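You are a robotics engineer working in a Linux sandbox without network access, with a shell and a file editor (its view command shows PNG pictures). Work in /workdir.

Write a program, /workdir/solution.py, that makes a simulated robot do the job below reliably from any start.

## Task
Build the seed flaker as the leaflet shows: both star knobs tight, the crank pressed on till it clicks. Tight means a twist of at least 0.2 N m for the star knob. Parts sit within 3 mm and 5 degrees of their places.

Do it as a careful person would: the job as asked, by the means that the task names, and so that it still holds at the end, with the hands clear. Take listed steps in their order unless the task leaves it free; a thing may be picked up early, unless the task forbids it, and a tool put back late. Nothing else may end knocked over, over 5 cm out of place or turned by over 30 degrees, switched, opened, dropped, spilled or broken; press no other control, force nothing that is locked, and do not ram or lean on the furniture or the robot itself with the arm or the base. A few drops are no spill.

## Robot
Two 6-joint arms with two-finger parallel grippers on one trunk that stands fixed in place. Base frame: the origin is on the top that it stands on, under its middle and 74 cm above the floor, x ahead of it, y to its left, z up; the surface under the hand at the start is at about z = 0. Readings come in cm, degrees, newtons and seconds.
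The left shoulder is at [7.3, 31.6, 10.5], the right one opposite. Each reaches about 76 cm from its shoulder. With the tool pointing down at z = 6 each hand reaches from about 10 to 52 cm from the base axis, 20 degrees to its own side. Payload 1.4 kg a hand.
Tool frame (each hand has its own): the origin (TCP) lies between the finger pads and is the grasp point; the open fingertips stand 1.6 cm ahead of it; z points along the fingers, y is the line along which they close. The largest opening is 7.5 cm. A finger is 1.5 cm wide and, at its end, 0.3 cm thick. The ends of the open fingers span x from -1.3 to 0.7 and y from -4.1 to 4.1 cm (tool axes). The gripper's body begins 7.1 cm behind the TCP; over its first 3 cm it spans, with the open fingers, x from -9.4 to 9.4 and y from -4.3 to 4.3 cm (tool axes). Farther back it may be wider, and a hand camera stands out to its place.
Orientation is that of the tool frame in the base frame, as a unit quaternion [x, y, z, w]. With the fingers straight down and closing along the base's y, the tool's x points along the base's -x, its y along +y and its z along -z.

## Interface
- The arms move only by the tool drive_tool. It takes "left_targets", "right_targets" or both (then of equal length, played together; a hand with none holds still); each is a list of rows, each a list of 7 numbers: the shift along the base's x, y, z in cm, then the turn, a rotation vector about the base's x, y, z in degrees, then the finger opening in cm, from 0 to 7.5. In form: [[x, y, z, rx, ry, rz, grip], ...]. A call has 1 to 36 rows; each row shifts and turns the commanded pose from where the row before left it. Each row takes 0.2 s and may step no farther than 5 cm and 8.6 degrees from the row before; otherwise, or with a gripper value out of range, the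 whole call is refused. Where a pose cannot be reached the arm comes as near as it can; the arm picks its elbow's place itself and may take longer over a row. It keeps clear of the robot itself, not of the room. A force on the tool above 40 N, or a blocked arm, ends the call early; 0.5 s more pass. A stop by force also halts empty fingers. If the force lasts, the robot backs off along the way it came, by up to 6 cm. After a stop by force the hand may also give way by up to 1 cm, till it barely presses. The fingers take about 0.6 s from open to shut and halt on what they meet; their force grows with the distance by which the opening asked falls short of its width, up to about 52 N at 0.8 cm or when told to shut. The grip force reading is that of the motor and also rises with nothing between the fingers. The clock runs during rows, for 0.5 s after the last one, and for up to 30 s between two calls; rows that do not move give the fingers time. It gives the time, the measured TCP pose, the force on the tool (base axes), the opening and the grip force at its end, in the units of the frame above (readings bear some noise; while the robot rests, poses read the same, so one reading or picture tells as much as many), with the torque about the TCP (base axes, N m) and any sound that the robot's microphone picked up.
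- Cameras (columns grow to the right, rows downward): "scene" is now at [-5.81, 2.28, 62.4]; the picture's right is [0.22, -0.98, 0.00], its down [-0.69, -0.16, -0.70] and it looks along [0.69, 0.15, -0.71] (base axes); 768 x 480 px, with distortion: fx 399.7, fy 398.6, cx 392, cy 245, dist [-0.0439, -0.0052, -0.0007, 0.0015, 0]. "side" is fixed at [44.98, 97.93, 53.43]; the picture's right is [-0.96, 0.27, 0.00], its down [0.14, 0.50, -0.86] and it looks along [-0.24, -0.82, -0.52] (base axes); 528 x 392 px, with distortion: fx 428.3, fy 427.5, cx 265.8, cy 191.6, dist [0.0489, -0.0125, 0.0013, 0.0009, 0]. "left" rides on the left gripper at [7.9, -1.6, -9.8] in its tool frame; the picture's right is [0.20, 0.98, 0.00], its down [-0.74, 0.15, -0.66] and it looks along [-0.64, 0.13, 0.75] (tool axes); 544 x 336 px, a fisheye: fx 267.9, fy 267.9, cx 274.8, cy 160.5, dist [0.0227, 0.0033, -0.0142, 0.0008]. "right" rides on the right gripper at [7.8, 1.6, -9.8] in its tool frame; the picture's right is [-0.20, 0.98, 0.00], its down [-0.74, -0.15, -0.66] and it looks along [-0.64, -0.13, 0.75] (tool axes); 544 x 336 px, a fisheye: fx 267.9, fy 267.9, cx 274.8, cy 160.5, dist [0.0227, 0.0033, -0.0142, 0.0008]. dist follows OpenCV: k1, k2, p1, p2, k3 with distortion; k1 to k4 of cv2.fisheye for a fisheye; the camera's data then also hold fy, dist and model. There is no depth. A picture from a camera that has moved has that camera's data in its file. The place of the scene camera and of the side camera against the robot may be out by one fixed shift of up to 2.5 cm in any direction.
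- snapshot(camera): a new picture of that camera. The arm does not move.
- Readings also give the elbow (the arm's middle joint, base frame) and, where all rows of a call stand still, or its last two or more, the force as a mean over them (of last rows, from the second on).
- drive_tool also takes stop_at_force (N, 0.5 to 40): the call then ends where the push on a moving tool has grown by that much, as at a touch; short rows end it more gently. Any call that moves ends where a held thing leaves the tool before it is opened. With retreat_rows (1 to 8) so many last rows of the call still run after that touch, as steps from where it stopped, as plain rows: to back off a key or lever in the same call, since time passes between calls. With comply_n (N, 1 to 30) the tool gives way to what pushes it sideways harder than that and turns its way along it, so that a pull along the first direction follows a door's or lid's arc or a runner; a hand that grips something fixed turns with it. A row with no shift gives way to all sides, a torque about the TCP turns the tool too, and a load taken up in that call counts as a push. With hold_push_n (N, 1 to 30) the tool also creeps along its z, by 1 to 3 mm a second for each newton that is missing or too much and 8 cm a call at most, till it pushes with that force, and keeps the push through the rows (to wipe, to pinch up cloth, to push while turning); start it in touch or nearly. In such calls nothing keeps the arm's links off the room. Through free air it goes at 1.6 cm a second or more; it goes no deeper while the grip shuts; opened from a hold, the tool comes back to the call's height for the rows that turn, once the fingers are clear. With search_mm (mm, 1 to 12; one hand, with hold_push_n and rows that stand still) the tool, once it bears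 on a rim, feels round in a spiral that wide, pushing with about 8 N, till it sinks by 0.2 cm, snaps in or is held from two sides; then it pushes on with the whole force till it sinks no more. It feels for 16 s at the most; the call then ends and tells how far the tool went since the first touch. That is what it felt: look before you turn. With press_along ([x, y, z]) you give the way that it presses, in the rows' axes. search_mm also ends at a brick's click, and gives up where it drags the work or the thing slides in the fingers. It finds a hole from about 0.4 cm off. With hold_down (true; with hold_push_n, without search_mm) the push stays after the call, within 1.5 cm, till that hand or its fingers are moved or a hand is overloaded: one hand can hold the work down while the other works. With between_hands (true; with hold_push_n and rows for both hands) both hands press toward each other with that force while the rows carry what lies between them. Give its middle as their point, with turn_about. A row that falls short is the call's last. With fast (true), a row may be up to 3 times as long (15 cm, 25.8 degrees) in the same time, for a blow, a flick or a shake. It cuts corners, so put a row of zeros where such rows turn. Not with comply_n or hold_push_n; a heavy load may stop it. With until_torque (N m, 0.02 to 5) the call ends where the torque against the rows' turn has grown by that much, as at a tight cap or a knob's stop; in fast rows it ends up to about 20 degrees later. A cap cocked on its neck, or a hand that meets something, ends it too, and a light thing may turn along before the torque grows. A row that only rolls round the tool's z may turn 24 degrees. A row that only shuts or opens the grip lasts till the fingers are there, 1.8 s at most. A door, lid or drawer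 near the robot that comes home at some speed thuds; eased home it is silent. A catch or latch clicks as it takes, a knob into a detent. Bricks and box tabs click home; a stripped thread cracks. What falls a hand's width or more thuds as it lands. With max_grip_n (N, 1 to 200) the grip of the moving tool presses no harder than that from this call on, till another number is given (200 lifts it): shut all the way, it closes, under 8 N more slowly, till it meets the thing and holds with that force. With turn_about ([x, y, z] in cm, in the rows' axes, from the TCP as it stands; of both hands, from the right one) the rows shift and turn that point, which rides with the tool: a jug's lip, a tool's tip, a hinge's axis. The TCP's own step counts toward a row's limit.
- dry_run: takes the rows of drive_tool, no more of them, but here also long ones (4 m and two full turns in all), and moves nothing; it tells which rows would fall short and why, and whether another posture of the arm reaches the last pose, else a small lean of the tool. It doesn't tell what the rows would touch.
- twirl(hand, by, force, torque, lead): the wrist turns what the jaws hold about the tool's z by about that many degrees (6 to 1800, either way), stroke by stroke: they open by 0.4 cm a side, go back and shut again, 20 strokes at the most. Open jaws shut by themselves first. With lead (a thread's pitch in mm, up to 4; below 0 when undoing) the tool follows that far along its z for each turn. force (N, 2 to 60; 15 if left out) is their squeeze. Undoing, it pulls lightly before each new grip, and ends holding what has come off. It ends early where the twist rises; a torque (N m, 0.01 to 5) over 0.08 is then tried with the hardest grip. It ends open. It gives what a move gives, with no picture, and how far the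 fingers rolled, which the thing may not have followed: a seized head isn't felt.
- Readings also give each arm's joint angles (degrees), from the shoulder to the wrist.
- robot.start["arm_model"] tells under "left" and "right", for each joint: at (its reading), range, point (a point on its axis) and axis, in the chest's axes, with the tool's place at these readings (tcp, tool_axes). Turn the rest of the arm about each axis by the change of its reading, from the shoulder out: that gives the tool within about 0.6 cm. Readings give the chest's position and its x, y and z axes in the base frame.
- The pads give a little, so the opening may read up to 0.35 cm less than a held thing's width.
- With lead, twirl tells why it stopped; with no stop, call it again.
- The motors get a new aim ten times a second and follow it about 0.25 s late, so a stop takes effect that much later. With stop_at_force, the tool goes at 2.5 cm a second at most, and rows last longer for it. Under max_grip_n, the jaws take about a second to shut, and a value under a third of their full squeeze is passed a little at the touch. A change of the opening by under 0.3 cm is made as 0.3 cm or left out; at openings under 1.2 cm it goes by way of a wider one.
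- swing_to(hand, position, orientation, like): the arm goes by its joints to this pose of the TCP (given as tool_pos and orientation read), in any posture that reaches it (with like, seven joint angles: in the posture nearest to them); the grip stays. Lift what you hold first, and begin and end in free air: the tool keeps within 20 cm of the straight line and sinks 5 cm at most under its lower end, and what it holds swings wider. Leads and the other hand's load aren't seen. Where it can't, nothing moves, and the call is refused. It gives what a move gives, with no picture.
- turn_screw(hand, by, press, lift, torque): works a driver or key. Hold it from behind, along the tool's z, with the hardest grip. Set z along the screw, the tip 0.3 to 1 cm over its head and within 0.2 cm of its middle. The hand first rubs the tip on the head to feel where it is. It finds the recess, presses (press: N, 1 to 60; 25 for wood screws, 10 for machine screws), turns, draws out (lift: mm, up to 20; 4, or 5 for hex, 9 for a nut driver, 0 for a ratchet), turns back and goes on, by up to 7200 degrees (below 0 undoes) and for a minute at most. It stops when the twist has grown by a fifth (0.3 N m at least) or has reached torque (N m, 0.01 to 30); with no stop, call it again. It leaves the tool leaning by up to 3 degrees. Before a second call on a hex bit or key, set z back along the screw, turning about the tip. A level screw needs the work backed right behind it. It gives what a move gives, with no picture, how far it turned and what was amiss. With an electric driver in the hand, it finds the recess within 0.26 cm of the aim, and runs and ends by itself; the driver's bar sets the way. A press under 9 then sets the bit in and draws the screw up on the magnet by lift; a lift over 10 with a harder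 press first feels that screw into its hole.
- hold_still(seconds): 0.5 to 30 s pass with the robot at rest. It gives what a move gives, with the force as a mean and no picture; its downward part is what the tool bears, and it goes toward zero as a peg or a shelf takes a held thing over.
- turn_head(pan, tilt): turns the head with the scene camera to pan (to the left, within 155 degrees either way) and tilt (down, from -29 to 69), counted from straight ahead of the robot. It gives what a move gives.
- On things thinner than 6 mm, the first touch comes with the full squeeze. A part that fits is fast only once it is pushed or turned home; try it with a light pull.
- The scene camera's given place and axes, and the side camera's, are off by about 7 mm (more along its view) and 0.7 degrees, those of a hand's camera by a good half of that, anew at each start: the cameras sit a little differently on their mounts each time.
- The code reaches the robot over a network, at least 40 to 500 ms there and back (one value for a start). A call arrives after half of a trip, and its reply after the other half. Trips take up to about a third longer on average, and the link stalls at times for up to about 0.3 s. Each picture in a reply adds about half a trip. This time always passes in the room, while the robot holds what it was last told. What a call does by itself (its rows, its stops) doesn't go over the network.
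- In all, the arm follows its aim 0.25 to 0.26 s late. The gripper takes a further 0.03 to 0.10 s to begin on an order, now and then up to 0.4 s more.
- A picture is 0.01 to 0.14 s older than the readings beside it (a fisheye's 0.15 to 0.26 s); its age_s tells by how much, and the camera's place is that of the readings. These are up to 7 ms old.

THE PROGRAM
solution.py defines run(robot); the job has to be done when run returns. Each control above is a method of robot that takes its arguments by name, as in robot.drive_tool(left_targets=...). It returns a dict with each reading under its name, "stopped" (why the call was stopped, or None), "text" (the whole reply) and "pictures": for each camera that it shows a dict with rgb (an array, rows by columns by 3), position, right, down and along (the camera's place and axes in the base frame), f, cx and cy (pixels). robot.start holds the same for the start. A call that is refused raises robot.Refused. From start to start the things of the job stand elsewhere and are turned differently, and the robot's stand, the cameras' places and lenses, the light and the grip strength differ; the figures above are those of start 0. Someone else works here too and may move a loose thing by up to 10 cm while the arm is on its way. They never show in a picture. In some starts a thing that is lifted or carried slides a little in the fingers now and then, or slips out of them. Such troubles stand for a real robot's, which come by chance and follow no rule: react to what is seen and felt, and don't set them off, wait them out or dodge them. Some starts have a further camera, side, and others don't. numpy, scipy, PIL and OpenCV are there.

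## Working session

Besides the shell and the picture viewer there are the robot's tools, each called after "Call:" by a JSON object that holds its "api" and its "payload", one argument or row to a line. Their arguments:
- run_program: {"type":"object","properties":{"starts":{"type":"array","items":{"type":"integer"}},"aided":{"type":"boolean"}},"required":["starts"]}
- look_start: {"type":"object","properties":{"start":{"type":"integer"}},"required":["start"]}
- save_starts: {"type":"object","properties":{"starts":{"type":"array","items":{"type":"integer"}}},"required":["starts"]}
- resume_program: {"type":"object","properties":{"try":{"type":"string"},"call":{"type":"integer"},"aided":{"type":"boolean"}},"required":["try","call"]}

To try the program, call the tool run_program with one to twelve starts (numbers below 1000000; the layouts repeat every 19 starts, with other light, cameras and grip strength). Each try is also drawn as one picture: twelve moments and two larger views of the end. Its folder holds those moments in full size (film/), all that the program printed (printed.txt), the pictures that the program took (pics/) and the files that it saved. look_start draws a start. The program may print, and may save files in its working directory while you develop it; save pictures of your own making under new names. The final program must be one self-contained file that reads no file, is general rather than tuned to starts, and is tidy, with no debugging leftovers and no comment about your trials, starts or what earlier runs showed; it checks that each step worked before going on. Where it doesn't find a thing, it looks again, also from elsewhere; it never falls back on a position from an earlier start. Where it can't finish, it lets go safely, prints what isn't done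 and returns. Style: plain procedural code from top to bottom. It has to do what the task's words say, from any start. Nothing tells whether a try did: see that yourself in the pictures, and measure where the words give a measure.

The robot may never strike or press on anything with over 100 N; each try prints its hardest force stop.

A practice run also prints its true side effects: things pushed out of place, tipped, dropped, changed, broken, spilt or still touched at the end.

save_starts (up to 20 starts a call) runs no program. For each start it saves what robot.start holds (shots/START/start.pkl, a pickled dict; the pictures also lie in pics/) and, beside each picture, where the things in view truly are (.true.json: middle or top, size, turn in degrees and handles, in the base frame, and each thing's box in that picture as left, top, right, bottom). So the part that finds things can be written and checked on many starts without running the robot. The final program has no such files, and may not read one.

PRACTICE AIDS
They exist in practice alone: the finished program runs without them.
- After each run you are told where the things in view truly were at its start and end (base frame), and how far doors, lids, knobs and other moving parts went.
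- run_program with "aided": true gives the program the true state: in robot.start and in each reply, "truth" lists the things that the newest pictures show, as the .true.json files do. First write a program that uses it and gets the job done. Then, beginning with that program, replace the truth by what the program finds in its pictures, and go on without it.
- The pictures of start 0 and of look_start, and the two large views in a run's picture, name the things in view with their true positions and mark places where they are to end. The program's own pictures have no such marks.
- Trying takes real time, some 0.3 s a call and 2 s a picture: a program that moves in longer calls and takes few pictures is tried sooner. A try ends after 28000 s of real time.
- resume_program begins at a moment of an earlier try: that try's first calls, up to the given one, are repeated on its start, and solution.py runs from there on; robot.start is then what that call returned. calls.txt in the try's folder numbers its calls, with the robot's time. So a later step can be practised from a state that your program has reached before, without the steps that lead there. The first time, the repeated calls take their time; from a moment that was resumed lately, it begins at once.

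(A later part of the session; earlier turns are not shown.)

```bash
cd /workdir && ls && wc -l src/*.py && cat src/10_geometry.py src/20_shapes.py src/30_state.py
```

```text
__pycache__
ba.py
ba1.pkl
ba_f.py
ba_p.py
ba_q.py
ba_r.py
build.py
cal.py
crop.py
dbg.py
dev.py
dims_lin.pkl
dims_sq.pkl
e1.py
e2.py
ed.py
exp.py
fing.pkl
fing.py
flaker.py
frozen
full
geo.py
harness.py
kin.py
knobviews.pkl
leaf.py
lg
mk
models.py
mont.py
old
pics
plan_test.py
runs
shots
show.py
solution.py
src
start0
t1.py
t2.py
t3.py
t4.py
t5.py
t6.py
t7.py
t8.py
t9.py
v
vis.py
why.py
   101 src/10_geometry.py
   297 src/20_shapes.py
   227 src/30_state.py
   511 src/40_vision.py
   257 src/50_motion.py
   144 src/60_looking.py
   135 src/70_places.py
   306 src/80_handling.py
    59 src/85_foot.py
    79 src/86_knob.py
    44 src/87_crank.py
    99 src/90_job.py
  2259 total
"""Build the seed flaker as its leaflet shows.

The parts are found by their colours and edges. One Kalman filter holds the poses of all parts
together with the errors of the arms and cameras, and every picture refines it. Each part is picked,
measured in the hand, lined up over its place under both hand cameras, put in and checked.
Lengths are in cm and angles in degrees; poses are 4 x 4 matrices.
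"""
from itertools import product
from types import SimpleNamespace

import cv2
import numpy as np
from numpy.linalg import inv, norm
from scipy.sparse.csgraph import dijkstra
from scipy.spatial import ConvexHull

HANDS = ("left", "right")
RAD = np.pi / 180
UP = np.array([0.0, 0.0, 1.0])
WORLD = SimpleNamespace()


def log(*words):
    pass


class Trouble(Exception):
    """A step did not work."""


# ---------------------------------------------------------------------------------------- geometry

def frame(shift=(0, 0, 0), turn=(0, 0, 0)):
    """The pose with that shift and that rotation vector or matrix."""
    T = np.eye(4)
    T[:3, 3] = shift
    T[:3, :3] = turn if np.ndim(turn) == 2 else cv2.Rodrigues(np.asarray(turn, float) * RAD)[0]
    return T


def at(x=0, y=0, z=0, yaw=0):
    return frame((x, y, z), (0, 0, yaw))


def turned(x=0, y=0, z=0):
    return frame(turn=(x, y, z))


def turn_of(T):
    R = T[:3, :3]
    half = np.array([R[2, 1] - R[1, 2], R[0, 2] - R[2, 0], R[1, 0] - R[0, 1]]) / 2
    if np.trace(R) > 2.9:
        return half * (1 + half @ half / 6) / RAD
    return cv2.Rodrigues(R)[0].ravel() / RAD


def twist(six):
    return frame(six[:3], six[3:])


def twist_of(T):
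    return np.concatenate([T[:3, 3], turn_of(T)])


def yaw_of(T):
    return np.arctan2(T[1, 0], T[0, 0]) / RAD


def wrapped(angle, period=360):
    return (angle + period / 2) % period - period / 2


def heading(angle):
    return np.array([np.cos(angle * RAD), np.sin(angle * RAD), 0])


def bearing(vector):
    return np.arctan2(vector[1], vector[0]) / RAD


def apply(T, points):
    return np.asarray(points) @ T[:3, :3].T + T[:3, 3]


def adjoint(T):
    """Carries a small twist in the frame T over to the frame that T is given in."""
    x, y, z = T[:3, 3] * RAD
    A = np.zeros((6, 6))
    A[:3, :3] = A[3:, 3:] = T[:3, :3]
    A[:3, 3:] = np.array([[0, -z, y], [z, 0, -x], [-y, x, 0]]) @ T[:3, :3]
    return A


def between(A, B, share):
    R = frame(turn=turn_of(B @ inv(A)) * share)[:3, :3] @ A[:3, :3]
    return frame(A[:3, 3] + (B[:3, 3] - A[:3, 3]) * share, R)


def tool_at(point, azimuth=0, tilt=0, lean=0):
    """A tool pose that points down, tilted forward about its closing line and leant sideways."""
    return at(*point, azimuth) @ turned(x=lean) @ turned(y=180 - tilt)
# ------------------------------------------------------------------------------------------ shapes
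# A shape has sharp edges (rows of point, direction and share of the edge), cones whose outline
# depends on the view, and convex solids with a colour each.

ALONG_X, ALONG_Y = turned(y=90), turned(x=-90)
FOOT_TOP, SLOT_FLOOR, SIDE_TOP, AXLE_HEIGHT, PLATE_TOP, STUD_TIP = 2.6, 1.0, 12.5, 9.05, 13.5, 14.2
SIDE_X, NOTCH_Y, GROOVE_Y = 4.0, 1.65, 3.92


def new_shape():
    return {"edges": [np.zeros((0, 7))], "cones": [], "solids": [], "colours": []}


def line(a, b, step=0.4):
    a, b = np.array(a, float), np.array(b, float)
    n = max(1, int(norm(b - a) / step))
    rows = np.empty((n, 7))
    rows[:, :3] = a + (b - a) * (np.arange(n)[:, None] + 0.5) / n
    rows[:, 3:6], rows[:, 6] = (b - a) / norm(b - a), 1 / n
    return rows


def ring(T, radius, first=0, span=360):
    n = int(max(span / 30, radius * span * RAD / 0.4))
    a = (first + span * (np.arange(n) + 0.5) / n) * RAD
    c, s = np.cos(a), np.sin(a)
    return np.c_[apply(T, np.c_[radius * c, radius * s, 0 * a]), np.c_[-s, c, 0 * a] @ T[:3, :3].T,
                 np.full(n, span / 90 / n)]


def corners(xs, ys, zs):
    return np.array(list(product(xs, ys, zs)), float)


def add_solid(shape, points, colour):
    shape["solids"].append(np.array(points, float))
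    shape["colours"].append(colour)


def add_path(shape, points, closed=True, step=0.4):
    ends = list(points[1:]) + list(points[:1] if closed else [])
    shape["edges"] += [line(a, b, step) for a, b in zip(points, ends)]


def add_rectangle(shape, xs, ys, z, step=0.4):
    add_path(shape, corners(xs, ys, [z])[[0, 1, 3, 2]], step=step)


def add_box(shape, xs, ys, zs, colour, step=0.4):
    for z in zs:
        add_rectangle(shape, xs, ys, z, step)
    shape["edges"] += [line((x, y, zs[0]), (x, y, zs[1]), step) for x in xs for y in ys]
    add_solid(shape, corners(xs, ys, zs), colour)


def add_lathe(shape, T, profile, rims, colour):
    """A turned body about the z of T; profile is (z, radius) pairs, rims picks the sharp ones."""
    circle = np.array([heading(a) for a in range(0, 360, 24)])
    shape["edges"] += [ring(T @ at(z=profile[i][0]), profile[i][1]) for i in rims]
    for (z0, r0), (z1, r1) in zip(profile, profile[1:]):
        shape["cones"].append((T, z0, r0, z1, r1))
        add_solid(shape, apply(T, np.vstack([circle * r0 + z0 * UP, circle * r1 + z1 * UP])), colour)


def add_rounded_rims(shape, a, b, radius, heights):
    for z, s in product(heights, (-1, 1)):
        shape["edges"] += [line((radius - a, s * b, z), (a - radius, s * b, z), 0.55),
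                           line((s * a, radius - b, z), (s * a, b - radius, z), 0.55),
                           ring(at(s * (a - radius), s * (b - radius), z), radius, 90 - 90 * s, 90),
                           ring(at(-s * (a - radius), s * (b - radius), z), radius, 180 - 90 * s, 90)]


def distinct(rows, grain=0.001):
    return rows[np.unique((rows / grain).round() + 0.0, axis=0, return_index=True)[1]]


def finished(shape, rests=(), period=360):
    """Adds what the searches and the clearance checks need; period is the symmetry about z."""
    faces, points, spots, tints = [], [], [], []
    for solid, colour in zip(shape["solids"], shape["colours"]):
        planes = distinct(ConvexHull(solid).equations)
        faces.append(distinct(np.vstack([planes, np.c_[np.eye(3), -solid.max(0)], np.c_[-np.eye(3), solid.min(0)]])))
        touching = (np.abs(solid @ planes[:, :3].T + planes[:, 3]) < 0.01).astype(int)
        for i, j in zip(*np.nonzero(np.triu(touching @ touching.T >= 2, 1))):
            if norm(solid[i] - solid[j]) > 1.2:
                points.append(line(solid[i], solid[j], 0.7)[:, :3])
        points.append(solid)
        inner = (solid + (solid.mean(0) - solid) * 0.4)[::max(1, len(solid) // 7)]
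        spots += list(inner)
        tints += [colour] * len(inner)
    points = distinct(np.vstack(points), 0.25)
    middle = (points.min(0) + points.max(0)) / 2
    keep = [i for i, tint in enumerate(tints) if tint]
    keep = keep[::1 + len(keep) // 32]
    shape.update(edges=np.vstack(shape["edges"]), planes=np.vstack(faces), points=points,
                 starts=np.cumsum([0] + [len(f) for f in faces[:-1]]), middle=middle,
                 radius=norm(points - middle, axis=1).max(), spots=np.array(spots)[keep],
                 tints=[tints[i] for i in keep], rests=list(rests) or [np.eye(4)], period=period)
    return shape


def foot_shape():
    """Its label is on the face towards -y."""
    shape = new_shape()
    add_rounded_rims(shape, 7.48, 6.48, 0.8, (0, FOOT_TOP))
    for s in (-1, 1):
        for z in (SLOT_FLOOR, FOOT_TOP):
            add_rectangle(shape, (s * SIDE_X - 0.76, s * SIDE_X + 0.76), (-4.86, 4.86), z, 0.5)
        add_solid(shape, np.vstack([corners((-7.45, 7.45), (s * 4.86, s * 5.9), (0, FOOT_TOP)),
                                    corners((-6.9, 6.9), [s * 6.45], (0, FOOT_TOP))]), "green")
        add_solid(shape, corners((s * 4.76, s * 7.45), (-5.5, 5.5), (0, FOOT_TOP)), "green")
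    add_solid(shape, corners((-3.24, 3.24), (-5.5, 5.5), (0, FOOT_TOP)), "green")
    add_solid(shape, corners((-7, 7), (-6, 6), (0, SLOT_FLOOR)), None)
    return finished(shape, period=180)


def side_shape():
    """Its grooves are in the face towards +x."""
    shape = new_shape()
    t, w, h, notch, floor, deep = 0.7, 4.79, 11.5, 7.55, 5.5, 0.25
    n0, n1, g0, g1 = NOTCH_Y - 0.55, NOTCH_Y + 0.55, GROOVE_Y - 0.26, GROOVE_Y + 0.26
    add_rectangle(shape, (-t, t), (-n0, n0), h, 0.45)
    for s in (-1, 1):
        add_path(shape, [(-t, s * 2.4, 0), (-t, s * w, 0), (t, s * w, 0), (t, s * 2.4, 0)], False, 0.35)
        add_path(shape, [(x, s * y, h) for x, y in ((-t, n1), (t, n1), (t, g0), (deep, g0), (deep, g1),
                                                    (t, g1), (t, w), (-t, w))])
        add_rectangle(shape, (-t, t), (s * n0, s * n1), notch, 0.5)
        add_path(shape, [(t, s * y, z) for y, z in ((g0, h), (g0, floor), (g1, floor), (g1, h))], False, 0.6)
        for x, (y, z) in product((-t, t), ((w, 0), (n0, notch), (n1, notch))):
            shape["edges"].append(line((x, s * y, z), (x, s * y, h), 0.55))
        for x, ys in ((t, (n1, g0)), (deep, (n1, w)), (t, (g1, w))):
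            add_solid(shape, corners((-t, x), s * np.array(ys), (floor - 1, h)), "wood" if x == deep else None)
    for y, zs in ((w, (0, floor)), (g0, (floor - 1, notch)), (n0, (notch - 1, h))):
        add_solid(shape, corners((-t, t), (-y, y), zs), "wood")
    add_lathe(shape, at(), [(h, 0.26), (13.15, 0.26)], [], None)
    return finished(shape)


def roller_shape(end):
    """Its axis is x, and its shaft ends at -5.2 and at end."""
    shape = new_shape()
    add_lathe(shape, ALONG_X, [(-3.14, 1.59), (3.14, 1.59)], [0, 1], "steel")
    add_lathe(shape, ALONG_X, [(-5.2, 0.47), (-3.14, 0.47)], [0], "steel")
    add_lathe(shape, ALONG_X, [(3.14, 0.47), (end, 0.47)], [1], "steel")
    return finished(shape, [at(z=1.6)], 360 if end > 5.2 else 180)


def block_shape():
    shape = new_shape()
    add_box(shape, (-0.69, 0.69), (-0.49, 0.49), (0, 3), "brass", 0.25)
    for s in (-1, 1):
        add_box(shape, (s * 0.79, s * 1.03), (-0.785, 0.785), (1.48, 3), "brass", 0.25)
    return finished(shape, period=180)


def panel_shape():
    shape = new_shape()
    add_box(shape, (-3.7, 3.7), (-0.2, 0.2), (0, 6), "cream", 0.35)
    shape["edges"] = [rows[(rows[:, 2] > 0) | (np.abs(rows[:, 0]) > 2.4)] for rows in shape["edges"]]
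    return finished(shape, period=180)


def top_shape():
    shape = new_shape()
    add_rounded_rims(shape, 5.2, 4.8, 0.45, (0, 1))
    shape["edges"] += [ring(at(z=1), 1.65), ring(at(-SIDE_X, 0, 1), 0.355), ring(at(SIDE_X, 0, 1), 0.355)]
    for s in (-1, 1):
        add_solid(shape, corners((s * 1.65, s * 5.15), (-4.65, 4.65), (0, 1)), "wood")
        add_solid(shape, corners((-5.05, 5.05), (s * 1.65, s * 4.75), (0, 1)), "wood")
    return finished(shape, [at(z=1), at()], 180)


def knob_shape():
    shape = new_shape()
    add_lathe(shape, at(), [(0, 0.68), (0.5, 0.68)], [], None)
    add_lathe(shape, at(), [(0.5, 1.33), (1.6, 1.33)], [0, 1], "red")
    shape["edges"].append(ring(at(z=1.6), 0.28))
    return finished(shape, period=0)


def crank_shape():
    """The origin is the mouth of its bore, x runs into the bore and y along the arm."""
    shape = new_shape()
    add_lathe(shape, ALONG_X, [(0, 1.09), (1.55, 1.09)], [0, 1], "steel")
    shape["edges"].append(ring(ALONG_X, 0.56))
    shape["edges"] += [line((x, -0.4, z), (x, 5.8, z)) for x in (1.55, 2.04) for z in (-0.9, 0.9)]
    add_solid(shape, corners((1.55, 2.04), (-0.9, 6.3), (-0.9, 0.9)), None)
    add_lathe(shape, at(y=5.47) @ ALONG_X, [(2.2, 0.8), (3.0, 1.03), (4.75, 1.03), (5.55, 0.74)], [3], "wood")
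    return finished(shape, [at(z=1.08)])


def drawer_shape():
    """The origin is at the bottom of the front plate's back, and y runs to the rear."""
    shape = new_shape()
    a, length, h, wall = 3.2, 9.58, 3.37, 0.34
    add_box(shape, (-4, 4), (-0.6, 0), (0, 3.6), "wood")
    for x, front, rear, z in ((a, 0, length, 0), (a, 0, length, h), (a - wall, 0.4, length - wall, h)):
        add_path(shape, [(-x, front, z), (-x, rear, z), (x, rear, z), (x, front, z)], False, 0.5)
    for s in (-1, 1):
        shape["edges"].append(line((s * a, length, 0), (s * a, length, h)))
        add_solid(shape, corners((s * (a - wall), s * a), (0, length), (0, h)), "wood")
    for ys in ((0, 0.4), (length - wall, length)):
        add_solid(shape, corners((-a, a), ys, (0, h)), "wood")
    add_solid(shape, corners((-a, a), (0, length), (0, wall)), "wood")
    add_lathe(shape, at(z=2.02) @ ALONG_Y, [(-2.2, 0.6), (-0.6, 0.66)], [0], None)
    return finished(shape)


def hopper_shape():
    shape = new_shape()
    add_lathe(shape, at(), [(0, 1.43), (0.8, 1.52)], [0], "copper")
    add_lathe(shape, at(), [(0.8, 2.01), (2.88, 2.04), (5.16, 3.56), (7, 3.55)], [0, 3], "copper")
    return finished(shape, period=0)


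def lid_shape():
    shape = new_shape()
    add_lathe(shape, at(), [(0, 2.98), (0.69, 3.1)], [0], None)
    add_lathe(shape, at(), [(0.69, 3.7), (1.2, 3.7)], [0, 1], "wood")
    add_lathe(shape, at(), [(1.2, 0.92), (3.42, 1.03)], [1], "wood")
    return finished(shape, period=0)


def finger_shape(s):
    """One finger of a shut gripper in the tool's frame; s tells on which side of y it is."""
    shape = new_shape()
    tip, far_tip, far_root, root, nail, knee, shoulder = np.array([
        (0.56, -0.03, 1.55), (-0.64, -0.04, 1.33), (-4.87, 0.21, -3.32), (0.66, 0.33, -5.22),
        (0.63, 0.28, 1.57), (0.63, 0.76, -1.12), (0.66, 2.03, -4.22)]) * (1, s, 1)
    add_path(shape, [root, tip, far_tip, far_root], False, 0.25)
    add_path(shape, [nail, knee, shoulder], False, 0.2)
    add_solid(shape, [tip, far_tip, far_root, root, nail, knee], None)
    add_solid(shape, [knee, shoulder, far_root, root], None)
    add_solid(shape, np.vstack([corners((-6.6, 1.1), (s * 0.2, s * 2.9), (-7.1, -6.0)),
                                [shoulder, far_root]]), None)
    return finished(shape)


def palm_shape():
    shape = new_shape()
    add_solid(shape, corners((-9.4, 2.0), (-4.5, 4.5), (-13.5, -7.1)), None)
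    add_solid(shape, corners((1.0, 10.0), (-4.0, 4.0), (-13.5, -7.1)), None)
    return finished(shape)


SHAPES = {"foot": foot_shape(), "side": side_shape(), "long": roller_shape(8.0), "short": roller_shape(5.2),
          "block": block_shape(), "panel": panel_shape(), "top": top_shape(), "knob": knob_shape(),
          "crank": crank_shape(), "drawer": drawer_shape(), "hopper": hopper_shape(), "lid": lid_shape()}
FINGERS, PALM = {s: finger_shape(s) for s in (-1, 1)}, palm_shape()
PARTS = ("foot", "knob 1", "knob 2", "hopper", "side 1", "side 2", "top", "drawer", "lid", "block 1", "block 2",
         "block 3", "block 4", "long roller", "short roller", "crank", "panel 1", "panel 2")


def kind_of(name):
    return name.split()[0]


def shape_of(name):
    return SHAPES[kind_of(name)]


def outline(shape, eye):
    """The sharp edges and the outlines of the round faces, as seen from eye."""
    rows = [shape["edges"]]
    for T, z0, r0, z1, r1 in shape["cones"]:
        x, y, z = (eye - T[:3, 3]) @ T[:3, :3]
        cosine = (r0 + (z - z0) * (r1 - r0) / (z1 - z0)) / (np.hypot(x, y) + 1e-9)
        for s in (-1, 1) if abs(cosine) < 1 else ():
            out = heading(bearing((x, y)) + s * np.arccos(cosine) / RAD)
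            rows.append(line(*apply(T, [out * r0 + z0 * UP, out * r1 + z1 * UP]), 0.35))
    return np.vstack(rows)


def distance_to(shape, points):
    """How far the points lie outside the shape at least; below zero inside it."""
    heights = shape["planes"][:, :3] @ points.T + shape["planes"][:, 3:]
    return np.maximum.reduceat(heights, shape["starts"]).min(0)


def gap(a, Ta, b, Tb):
    """About how far two shapes are apart."""
    apart = norm(apply(Ta, a["middle"]) - apply(Tb, b["middle"])) - a["radius"] - b["radius"]
    if apart > 2:
        return apart
    T = inv(Ta) @ Tb
    return min(distance_to(a, apply(T, b["points"])).min(), distance_to(b, apply(inv(T), a["points"])).min())


def behind(shape, points, eye, grow):
    """Which points the shape, grown by so much, hides from eye."""
    planes, starts = shape["planes"], shape["starts"]
    here = planes[:, :3] @ points.T + (planes[:, 3:] - grow)
    there = (planes[:, :3] @ eye + planes[:, 3] - grow)[:, None]
    cross = here / np.where(np.abs(here - there) < 1e-9, 1e-9, here - there)
    enter = np.maximum.reduceat(np.where(here > 0, np.where(there > 0, 2, cross), 0), starts)
    leave = np.minimum.reduceat(np.where((here <= 0) & (there > 0), cross, 1), starts)
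    return (enter < leave).any(0)
# -------------------------------------------------------------------------------- what is believed
# Poses form a tree of nodes. WORLD.cover is the covariance of the small twists by which all nodes
# may be off, and of each arm's joint offsets and sag.

JOINTS = [0, 1, 3, 4, 5, 6]
PLAY = np.array([0.06, 0.06, 0.06, 0.15, 0.15, 0.15])
RESTING = np.array([0, 0, 0.03, 0.25, 0.25, 0])
SLIDING = np.array([1, 1, 0, 0, 0, 8.0])
TRAILING = np.array([0.25, -0.5, -0.35, 0.3, 0.5, 0.3])


def add_unknowns(sigma):
    n = len(WORLD.cover)
    WORLD.cover = np.pad(WORLD.cover, (0, len(sigma)))
    WORLD.cover[n:, n:] = np.diag(np.square(sigma))
    return slice(n, n + len(sigma))


def set_node(name, parent, local, sigma=(0,) * 6, axes=None):
    """Starts a node afresh at a pose in its parent."""
    rows = WORLD.nodes[name].rows if name in WORLD.nodes else add_unknowns(np.zeros(6))
    WORLD.nodes[name] = SimpleNamespace(parent=parent, local=local, rows=rows)
    WORLD.cover[rows] = WORLD.cover[:, rows] = 0
    loosen(name, sigma, axes)


def spread_of(name, sigma, axes=None):
    """The covariance of a move of the node by about sigma, in its own frame or in the frame axes."""
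    mix = np.eye(6) if axes is None else adjoint(inv(pose(name)) @ axes)
    return mix @ np.diag(np.square(sigma)) @ mix.T


def loosen(name, sigma, axes=None):
    rows = WORLD.nodes[name].rows
    WORLD.cover[rows, rows] += spread_of(name, sigma, axes)


def level(T):
    return frame(T[:3, 3])


def pose(name):
    if name is None:
        return np.eye(4)
    node = WORLD.nodes[name]
    if name in HANDS:
        return true_tool(name, WORLD.arms[name].q)
    return pose(node.parent) @ node.local


def relative(name, other):
    return inv(pose(other)) @ pose(name)


def sensitivity(name):
    """The twist of the node in the base frame for each of the unknowns."""
    if name is None:
        return np.zeros((6, len(WORLD.cover)))
    node = WORLD.nodes[name]
    J = sensitivity(node.parent)
    J[:, node.rows] += adjoint(pose(name))
    if name in HANDS:
        arm = WORLD.arms[name]
        _, points, axes = chain(arm, arm.q + bend(arm, arm.q))
        joints = np.vstack([np.cross(points, axes).T * RAD, axes.T])
        J[:, arm.rows] += np.hstack([joints, joints[:, 1:4] * weight_on_joints(arm, arm.q)])
    return J


def relative_sensitivity(name, other):
    return adjoint(inv(pose(name))) @ (sensitivity(name) - sensitivity(other))


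def doubt(name, other):
    """The covariance of the node's pose against the other node, along its own axes."""
    A = relative_sensitivity(name, other)
    return A @ WORLD.cover @ A.T


def hand_over(name, parent):
    """Lets the node ride on another parent from now on."""
    node, step = WORLD.nodes[name], np.eye(len(WORLD.cover))
    step[node.rows] = relative_sensitivity(name, parent)
    node.local, node.parent = relative(name, parent), parent
    WORLD.cover = step @ WORLD.cover @ step.T


def learn(name, other, measured, information, pull=np.zeros(6)):
    """Takes in a measured pose of a node against another; pull is what the data still ask for there."""
    done = np.zeros(len(WORLD.cover))
    for _ in range(3):
        A = relative_sensitivity(name, other)
        spread = WORLD.cover @ A.T
        gain = spread @ inv(np.eye(6) + information @ A @ spread)
        step = gain @ (pull + information @ (twist_of(inv(relative(name, other)) @ measured) + A @ done)) - done
        done += step
        for node in WORLD.nodes.values():
            node.local = node.local @ twist(step[node.rows])
        for arm in WORLD.arms.values():
            arm.errors = arm.errors + step[arm.rows]
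        if np.abs(step).max() < 0.2:
            break
    cover = WORLD.cover - gain @ information @ spread.T
    WORLD.cover = (cover + cover.T) / 2


def chain(arm, q):
    """The tool's pose, and the points and axes of the joints, for these joint angles."""
    R, shift, points, axes = np.eye(3), np.zeros(3), np.empty((6, 3)), np.empty((6, 3))
    for i, turn in enumerate(arm.axes * (q * RAD)[:, None]):
        points[i], axes[i] = R @ arm.points[i] + shift, R @ arm.axes[i]
        R = R @ cv2.Rodrigues(turn)[0]
        shift = points[i] - R @ arm.points[i]
    return frame(shift, R) @ arm.tool, points, axes


def joints_for(arm, T):
    """The joint angles that bring the arm's model to T, or None. Links are complex: height + i reach."""
    move, side = T @ inv(arm.tool), arm.axes[4, 0]
    wrist = apply(move, arm.points[4]) - arm.points[0]
    R = at(yaw=-bearing(wrist))[:3, :3] @ move[:3, :3]
    pitch = np.arctan2(side * R[0, 1], side * R[2, 1])
    stand, upper, fore, last, _ = np.diff(arm.points, axis=0) @ (1j, 0, 1)
    span = wrist[2] + 1j * norm(wrist[:2]) - stand - last * np.exp(1j * pitch)
    cosine = (abs(span) ** 2 - abs(upper) ** 2 - abs(fore) ** 2) / (2 * abs(upper * fore))
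    if abs(cosine) > 1:
        return None
    elbow = np.arccos(cosine) - np.angle(fore / upper)
    shoulder = np.angle(span / (upper + fore * np.exp(1j * elbow)))
    return wrapped(np.array([bearing(wrist) * RAD * arm.axes[0, 2], shoulder, elbow, pitch - shoulder - elbow,
                             np.arccos(np.clip(R[1, 1], -1, 1)), np.arctan2(side * R[1, 0], -side * R[1, 2])]) / RAD)


def upright_arm(model, chest):
    """The arm's model with all joints at zero, where its axes lie along those of the base."""
    u, _, v = np.linalg.svd(np.array(model["tool_axes"], float).T)
    axes = np.array(model["axis"], float)[JOINTS] @ chest[:3, :3].T
    read = SimpleNamespace(points=apply(chest, model["point"])[JOINTS], axes=axes / norm(axes, axis=1, keepdims=True),
                           tool=chest @ frame(model["tcp"], u @ v))
    tool, points, axes = chain(read, -np.array(model["at"], float)[JOINTS])
    points[4] = points[5, 0], points[0, 1], tool[2, 3]
    points[5, 2], points[:4, 1] = tool[2, 3], points[0, 1]
    return SimpleNamespace(points=points, axes=axes.round(), tool=frame(tool[:3, 3], tool[:3, :3].round()),
                           limits=np.array(model["range"], float)[JOINTS])


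def weight_on_joints(arm, q):
    """Roughly the torque of the arm's weight (N m) about the three pitching joints."""
    T, points, axes = chain(arm, q)
    middles = np.array([(points[1] + points[2]) / 2, (points[2] + points[3]) / 2, (points[4] + T[:3, 3]) / 2])
    masses, out = np.array([1.4, 1.0, 1.6]), np.array([axes[1, 1], -axes[1, 0], 0])
    return np.array([0.098 * masses[i:] @ (middles[i:] - points[i + 1]) @ out for i in range(3)])


def bend(arm, q):
    """By how much the true joint angles differ from those that the motors read."""
    offsets = arm.errors[:6].copy()
    offsets[1:4] += arm.errors[6:] * weight_on_joints(arm, q)
    return offsets


def true_tool(hand, q):
    arm = WORLD.arms[hand]
    stand = pose(hand + " stand") @ arm.unstand
    return stand @ chain(arm, q + bend(arm, q))[0] @ WORLD.nodes[hand].local


def motors_for(hand, T):
    """The motor angles that truly bring the tool to T, or None."""
    arm = WORLD.arms[hand]
    q = joints_for(arm, inv(pose(hand + " stand") @ arm.unstand) @ T @ inv(WORLD.nodes[hand].local))
    return None if q is None else q - bend(arm, q - arm.errors[:6])


def joint_margin(hand, q):
    limits = WORLD.arms[hand].limits
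    return -99 if q is None else min((q - limits[:, 0]).min(), (limits[:, 1] - q).min())


def read_tool(reply, hand):
    x, y, z, w = np.array(reply[hand + "_orientation"], float)
    axis = np.array([x, y, z])
    return frame(reply[hand + "_tool_pos"], axis / (norm(axis) + 1e-12) * 2 * np.arctan2(norm(axis), w) / RAD)


def read_camera(picture):
    u, _, v = np.linalg.svd(np.array([picture["right"], picture["down"], picture["along"]], float).T)
    return frame(picture["position"], u @ v)


def note_tool(hand, T):
    """Takes in a new reading of the tool's pose: the farther it went, the more of its play is new."""
    arm, node = WORLD.arms[hand], WORLD.nodes[hand]
    q = joints_for(arm, T)
    kept = np.exp(-norm(q - arm.q) / 50)
    arm.q, node.local = q, twist(twist_of(node.local) * kept)
    WORLD.cover[node.rows] *= kept
    WORLD.cover[:, node.rows] *= kept
    loosen(hand, PLAY * np.sqrt(1.005 - kept ** 2))


def note(reply):
    for hand in HANDS:
        note_tool(hand, read_tool(reply, hand))
        WORLD.arms[hand].width = reply[hand + "_grip_width"]
    WORLD.reply = reply
    return reply


def begin(robot):
    start = robot.start
    vars(WORLD).update(robot=robot, cover=np.zeros((0, 0)), nodes={}, arms={}, found=set(), seats={}, threaded={},
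                       trays=[], racks=[], unknown={}, adrift=set(), dice=np.random.default_rng(1))
    chest = frame(start["chest position"], np.array(start["chest axes"], float).T)
    for hand in HANDS:
        arm = WORLD.arms[hand] = upright_arm(start["arm_model"][hand], chest)
        read = read_tool(start, hand)
        vars(arm).update(q=joints_for(arm, read), aim=read, lag=TRAILING, planned=joints_for(arm, read),
                         course=np.zeros(6), grip=7.5, holds=None, seat=at(), lens=start["pictures"][hand],
                         mount=inv(read) @ read_camera(start["pictures"][hand]),
                         errors=np.array([0, 0, 0, 0, 0, 0, 0.1, 0.2, 0.1]),
                         rows=add_unknowns([2.5] * 6 + [0.15, 0.25, 0.3]))
        arm.unstand = at(*-arm.points[0, :2])
        set_node(hand + " stand", None, inv(arm.unstand), [0.7, 0.7, 0.7, 0.5, 0.5, 0.1])
        set_node(hand, hand + " stand", at(), PLAY)
        set_node(hand + " eye", hand, arm.mount, [0.25, 0.25, 0.6, 0.3, 0.3, 0.3])
    note(start)
```

```bash
cd /workdir && cat src/50_motion.py
```

```text
# ------------------------------------------------------------------------------------------ moving
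# Goals are motor angles. The joints trail their aims by an amount that is learnt on the way, and
# they stop at the same place only when they come in the same way: that is what settle is for.

BACK_OFF = np.array([1.8, -1.8, -1.8, 1.8, 1.8, 1.8])
EASING = (1, 1, 0.5, 0.25, 0.12, 0.06, 0.025, 0, 0)
FRICTION = np.array([0.25, 0.5, 0.35, 0.35, 0.35, 0.25])
STIFFNESS = np.array([1.4, 1.4, 1.4, 0.175, 0.175, 0.175])
WEIGHTS = {"foot": 10, "side": 1.2, "long": 3.8, "short": 3.7, "block": 0.5, "panel": 0.3, "top": 0.8, "knob": 0.1,
           "crank": 0.8, "drawer": 1.2, "hopper": 1.3, "lid": 0.3}
FAR = 4.5
PITCH = np.array([0, 1, 1, 1, 0, 0])
MAST = np.array([[0, 0, z, 6.5] for z in range(0, 60, 7)], float)


def other(hand):
    return HANDS[hand == "left"]


def must(stopped, doing):
    if stopped:
        raise Trouble(f"an arm was stopped while {doing}: {stopped}")


def rows_to(arm, aims):
    rows = []
    for aim in aims:
        step = np.concatenate([aim[:3, 3] - arm.aim[:3, 3], turn_of(aim[:3, :3] @ arm.aim[:3, :3].T)])
        count = int(max(norm(step[:3]) / 4.9, norm(step[3:]) / 8.5)) + 1
        rows += [[float(x) for x in step / count] + [float(arm.grip)]] * count
        arm.aim = aim
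    return rows


def drive(hand, aims, **options):
    """Sends the tool through these aims, a row each; tells why it stopped, or None."""
    arm = WORLD.arms[hand]
    rows = rows_to(arm, aims)
    for first in range(0, len(rows), 36):
        reply = note(WORLD.robot.drive_tool(**{hand + "_targets": rows[first:first + 36]}, **options))
        stopped = reply["stopped"] or next((key for key in reply if "out of reach" in key), None)
        if stopped:
            arm.aim, arm.planned = read_tool(reply, hand), arm.q
            WORLD.adrift |= set(HANDS) - {hand} if reply["stopped"] else {hand}
            return stopped
    return None


def yielding(arm, q, force, point):
    """By how much the soft joints give way to a force (N) on a point of the tool."""
    T, points, axes = chain(arm, q + arm.errors[:6])
    return np.cross(axes, apply(T, point) - points) @ force / 100 / STIFFNESS


def play(hand, path, push=np.zeros(3), point=UP, **options):
    """Runs through these motor angles, bearing the load and pushing with a force at a point of the tool.

    A joint that turns against the way in which it settles is given its friction's worth more.
    """
    arm, aims, load = WORLD.arms[hand], [], load_of(hand)
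    weight, middle = (WEIGHTS[kind_of(arm.holds)], apply(load[1], load[0]["middle"])) if load else (0, UP)
    for q in path:
        arm.course = np.where(np.abs(q - arm.planned) > 0.02, np.sign(q - arm.planned) + np.sign(BACK_OFF), arm.course)
        arm.planned = q
        extra = yielding(arm, q, weight * UP, middle) + yielding(arm, q, push, point) + arm.course * FRICTION
        aims.append(chain(arm, q - arm.lag + extra)[0])
    return drive(hand, aims, **options)


def set_grip(hand, width, **options):
    arm = WORLD.arms[hand]
    arm.grip = float(np.clip(width, 0, 7.5))
    drive(hand, [arm.aim], **options)
    return arm.width


def surroundings(hand, skip=(), other_at=None):
    """What that hand has to keep clear of: the parts, and the other arm as it stands or at given angles."""
    skip = set(skip) | {WORLD.arms[hand].holds}
    bodies = [(shape_of(name), pose(name), 0) for name in sorted(WORLD.found - skip)] + list(WORLD.unknown.values())
    balls = [MAST]
    for q in [WORLD.arms[other(hand)].q] if other_at is None else other_at:
        bodies += [(shape, T, 1.0) for shape, T in gripper_bodies(true_tool(other(hand), q), WORLD.arms[other(hand)].width)]
        balls.append(link_balls(other(hand), q))
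    middles = np.array([apply(T, shape["middle"]) for shape, T, _ in bodies]).reshape(-1, 3)
    return bodies, middles, np.array([shape["radius"] for shape, _, _ in bodies]), np.vstack(balls)


def room_at(points):
    """How far points are from what stands round the trays: leaflet, jars, wall, wall shelf and cloth."""
    rear = max([tray.T[0, 3] + tray.half[0] for tray in WORLD.trays], default=55)
    right = min([tray.T[1, 3] - tray.half[1] for tray in WORLD.trays], default=-25)
    x, y, z = (points - (rear, right, 0)).T
    return np.min([1 + 0.45 * z - x, 7 - x, y + 26, np.maximum(x + 42, 50 - z), np.maximum(y + 6, z - 6)], axis=0)


def clearances(hand, q, around, width=None, load=None):
    """The room that the arm and its load (shape, pose in the tool) have: to the floor, the room, the robot, each body."""
    bodies, middles, radii, balls = around
    tool, links = true_tool(hand, q), link_balls(hand, q)
    own = gripper_bodies(tool, WORLD.arms[hand].width if width is None else width)
    own += [(load[0], tool @ load[1])] if load else []
    fixed = [((links[5:, 2] - links[5:, 3]).min(), (room_at(links[5:, :3]) - links[5:, 3]).min(),
              (norm(links[:, None, :3] - balls[:, :3], axis=2) - links[:, 3:] - balls[:, 3]).min())]
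    rooms, near = np.full(len(bodies), FAR), np.vstack([balls, links[:4]])
    for i in np.nonzero((norm(links[5:, None, :3] - middles, axis=2) - links[5:, 3:] - radii).min(0) < FAR)[0]:
        shape, T, _ = bodies[i]
        rooms[i] = min(FAR, (distance_to(shape, apply(inv(T), links[5:, :3])) - links[5:, 3]).min() + 1)
    for shape, T in own:
        points = apply(T, shape["points"])
        fixed.append(((points[:, 2] - floor_under(points) * (3 if load else 1)).min(), room_at(points).min(),
                      (distance_to(shape, apply(inv(T), near[:, :3])) - near[:, 3]).min() + 1))
        for i in np.nonzero(distance_to(shape, apply(inv(T), middles)) - radii < rooms)[0]:
            rooms[i] = min(rooms[i], gap(shape, T, *bodies[i][:2]) - bodies[i][2])
    return np.r_[np.minimum(np.min(fixed, axis=0), FAR), rooms]


def clearance(*arguments, **options):
    return clearances(*arguments, **options).min()


def load_of(hand):
    name = WORLD.arms[hand].holds
    return name and (shape_of(name), relative(name, hand))


def sweep(hand, a, b):
    """About how far any point of the hand or its load goes from a to b."""
    arm = WORLD.arms[hand]
    A, B = chain(arm, a)[0], chain(arm, b)[0]
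    return norm(A[:3, 3] - B[:3, 3]) + 0.2 * norm(turn_of(inv(A) @ B)) + 0.03 * norm(a - b)


def route(hand, goal, around):
    """Motor angles to go through on a clear way to goal: a road map whose roads are checked as needed."""
    start, load, dice = WORLD.arms[hand].q, load_of(hand), WORLD.dice
    stops = [start, goal]
    rooms = [clearances(hand, q, around, load=load) for q in stops]

    def passable(i, j, need):
        length, done = sweep(hand, stops[i], stops[j]) + 1e-6, min(max(rooms[i].min() - 0.5, 0.7), 3)
        while done < length:
            room = clearances(hand, stops[i] + (stops[j] - stops[i]) * done / length, around, load=load)
            ease_off = 0.12 * (need - 1) * np.array([[done], [length - done]]) - 0.3 / need
            if (room < np.minimum(need, (np.array([rooms[i], rooms[j]]) + ease_off).min(0))).any():
                return False
            done += max(0.8, room.min())
        return True

    verdicts = {}
    for extra, need in ((0, 3), (25, 3), (30, 2.4), (40, 1.9), (80, 1.4), (160, 1.0)):
        verdicts = {road: clear for road, clear in verdicts.items() if clear or need == 3}
        for i in range(extra):
            if i % 4:
                q = start + (goal - start) * np.clip(dice.uniform(-0.5, 1.5), 0, 1)
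                q = q + dice.uniform(0.2, 1.3) * dice.normal((0, -14, -14, 5, 0, 0), (12, 12, 14, 14, 6, 12))
            else:
                away = dice.uniform(0, 8, 2)
                q = motors_for(hand, at(z=away[0]) @ true_tool(hand, stops[i % 8 // 4]) @ at(z=-away[1] * (i % 3 > 0)))
            room = clearances(hand, q, around, load=load) if joint_margin(hand, q) > 2 else np.zeros(1)
            if room.min() > need or i % 4 == 0 and room.any() and (room > np.minimum(need, rooms[i % 8 // 4] - 0.1)).all():
                stops.append(q)
                rooms.append(room)
        costs = norm((np.array(stops)[:, None] - np.array(stops)) * (1, 1, 1, 0.7, 0.7, 0.5), axis=2) + 5
        while True:
            for road in (road for road, clear in verdicts.items() if not clear):
                costs[road] = costs[road[::-1]] = 0
            before = dijkstra(costs, indices=1, return_predecessors=True)[1]
            if before[0] < 0:
                break
            way = [0]
            while way[-1] != 1:
                way.append(before[way[-1]])
            for road in zip(way, way[1:]):
                if road not in verdicts:
                    verdicts[road] = passable(*road, need)
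                if not verdicts[road]:
                    break
            else:
                return [stops[i] for i in way]
    raise Trouble(f"the {hand} arm finds no clear way")


def paced(hand, stops):
    """Rows along the stops that start and end gently."""
    arm, path = WORLD.arms[hand], []
    for a, b in zip(stops, stops[1:]):
        poses = [chain(arm, a + (b - a) * s)[0] for s in np.linspace(0, 1, 5)]
        steps = np.array([twist_of(inv(A) @ B) for A, B in zip(poses, poses[1:])])
        count = int(4 * max(norm(steps[:, :3], axis=1).max() / 3.5, norm(steps[:, 3:], axis=1).max() / 7.8)) + 1
        shares = np.r_[0.4, np.arange(count) + 1, count + 0.6, count + 0.8] / (count + 0.8)
        path += [a + (b - a) * s for s in shares]
    return path


def travel(hand, goal, skip=(), exact=False):
    """Goes to these motor angles by a clear way; exact settles there."""
    end = goal + BACK_OFF if exact else goal
    if WORLD.arms[other(hand)].holds is None and (clearance(hand, end, surroundings(hand, WORLD.found), load=load_of(hand))
                                                  < clearance(hand, end, surroundings(hand, WORLD.found, []), load=load_of(hand)) - 1):
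        park(other(hand))
    path = paced(hand, route(hand, end, surroundings(hand, skip)))
    if exact:
        settle(hand, goal, path)
    else:
        must(play(hand, path + [goal] * (1 + 2 * (hand in WORLD.adrift))), "on its way")
        check_arrival(hand, goal)


def check_arrival(hand, goal):
    """After a call was cut short the robot's own aim is unsure; the next rest in free air tells it again."""
    arm = WORLD.arms[hand]
    if sweep(hand, arm.q, goal) > 4:
        raise Trouble(f"the {hand} arm has met something on its way")
    if hand in WORLD.adrift:
        WORLD.adrift.remove(hand)
        there, meant = chain(arm, arm.q)[0], chain(arm, goal)[0]
        arm.aim = frame((arm.aim + there - meant)[:3, 3], (there @ inv(meant) @ arm.aim)[:3, :3])
        return False
    return True


def settle(hand, goal, lead_in=(), moving=np.ones(6), back=BACK_OFF):
    """Comes to rest at these motor angles, always from the same side, and learns how far the joints trail."""
    arm = WORLD.arms[hand]
    goal = np.where(moving, goal, arm.planned)
    must(play(hand, list(lead_in) + [goal + back * moving * share for share in EASING[bool(len(lead_in)):]]), "on its way")
    miss = (arm.q - goal) * moving * (not lead_in or check_arrival(hand, goal))
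    arm.lag = np.clip(arm.lag + miss - np.clip(miss * 0.55, -0.13, 0.13), TRAILING - 1.3, TRAILING + 1.3)


def reach(hand, tool):
    """The motor angles for a tool pose, or for one close to it at the joints' limits."""
    q, limits = motors_for(hand, tool), WORLD.arms[hand].limits
    if joint_margin(hand, q) < -6:
        raise Trouble(f"the {hand} arm can't reach")
    return np.clip(q, limits[:, 0] + 0.5, limits[:, 1] - 0.5)


def straight(hand, A, B, step=1.0):
    """Motor angles along the straight line from one tool pose to another."""
    change = twist_of(inv(A) @ B)
    count = int(max(norm(change[:3]) / step, norm(change[3:]) / 4)) + 1
    return [reach(hand, between(A, B, (i + 1) / count)) for i in range(count)]


def shift(hand, by, step=1.0, **options):
    """Moves the tool straight by so much; tells why it stopped, or None."""
    path = straight(hand, pose(hand), frame(by) @ pose(hand), step)
    return play(hand, path + path[-1:], **options)


def park(hand):
    """Swings the arm to its own side, out of the cameras' way."""
    azimuth, out, height = (112, 42, 17) if hand == "left" else (-20, 22, 20)
    place = WORLD.arms[hand].points[0] * (1, 1, 0) + heading(azimuth) * out + height * UP
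    travel(hand, motors_for(hand, tool_at(place, azimuth, 25)))
```

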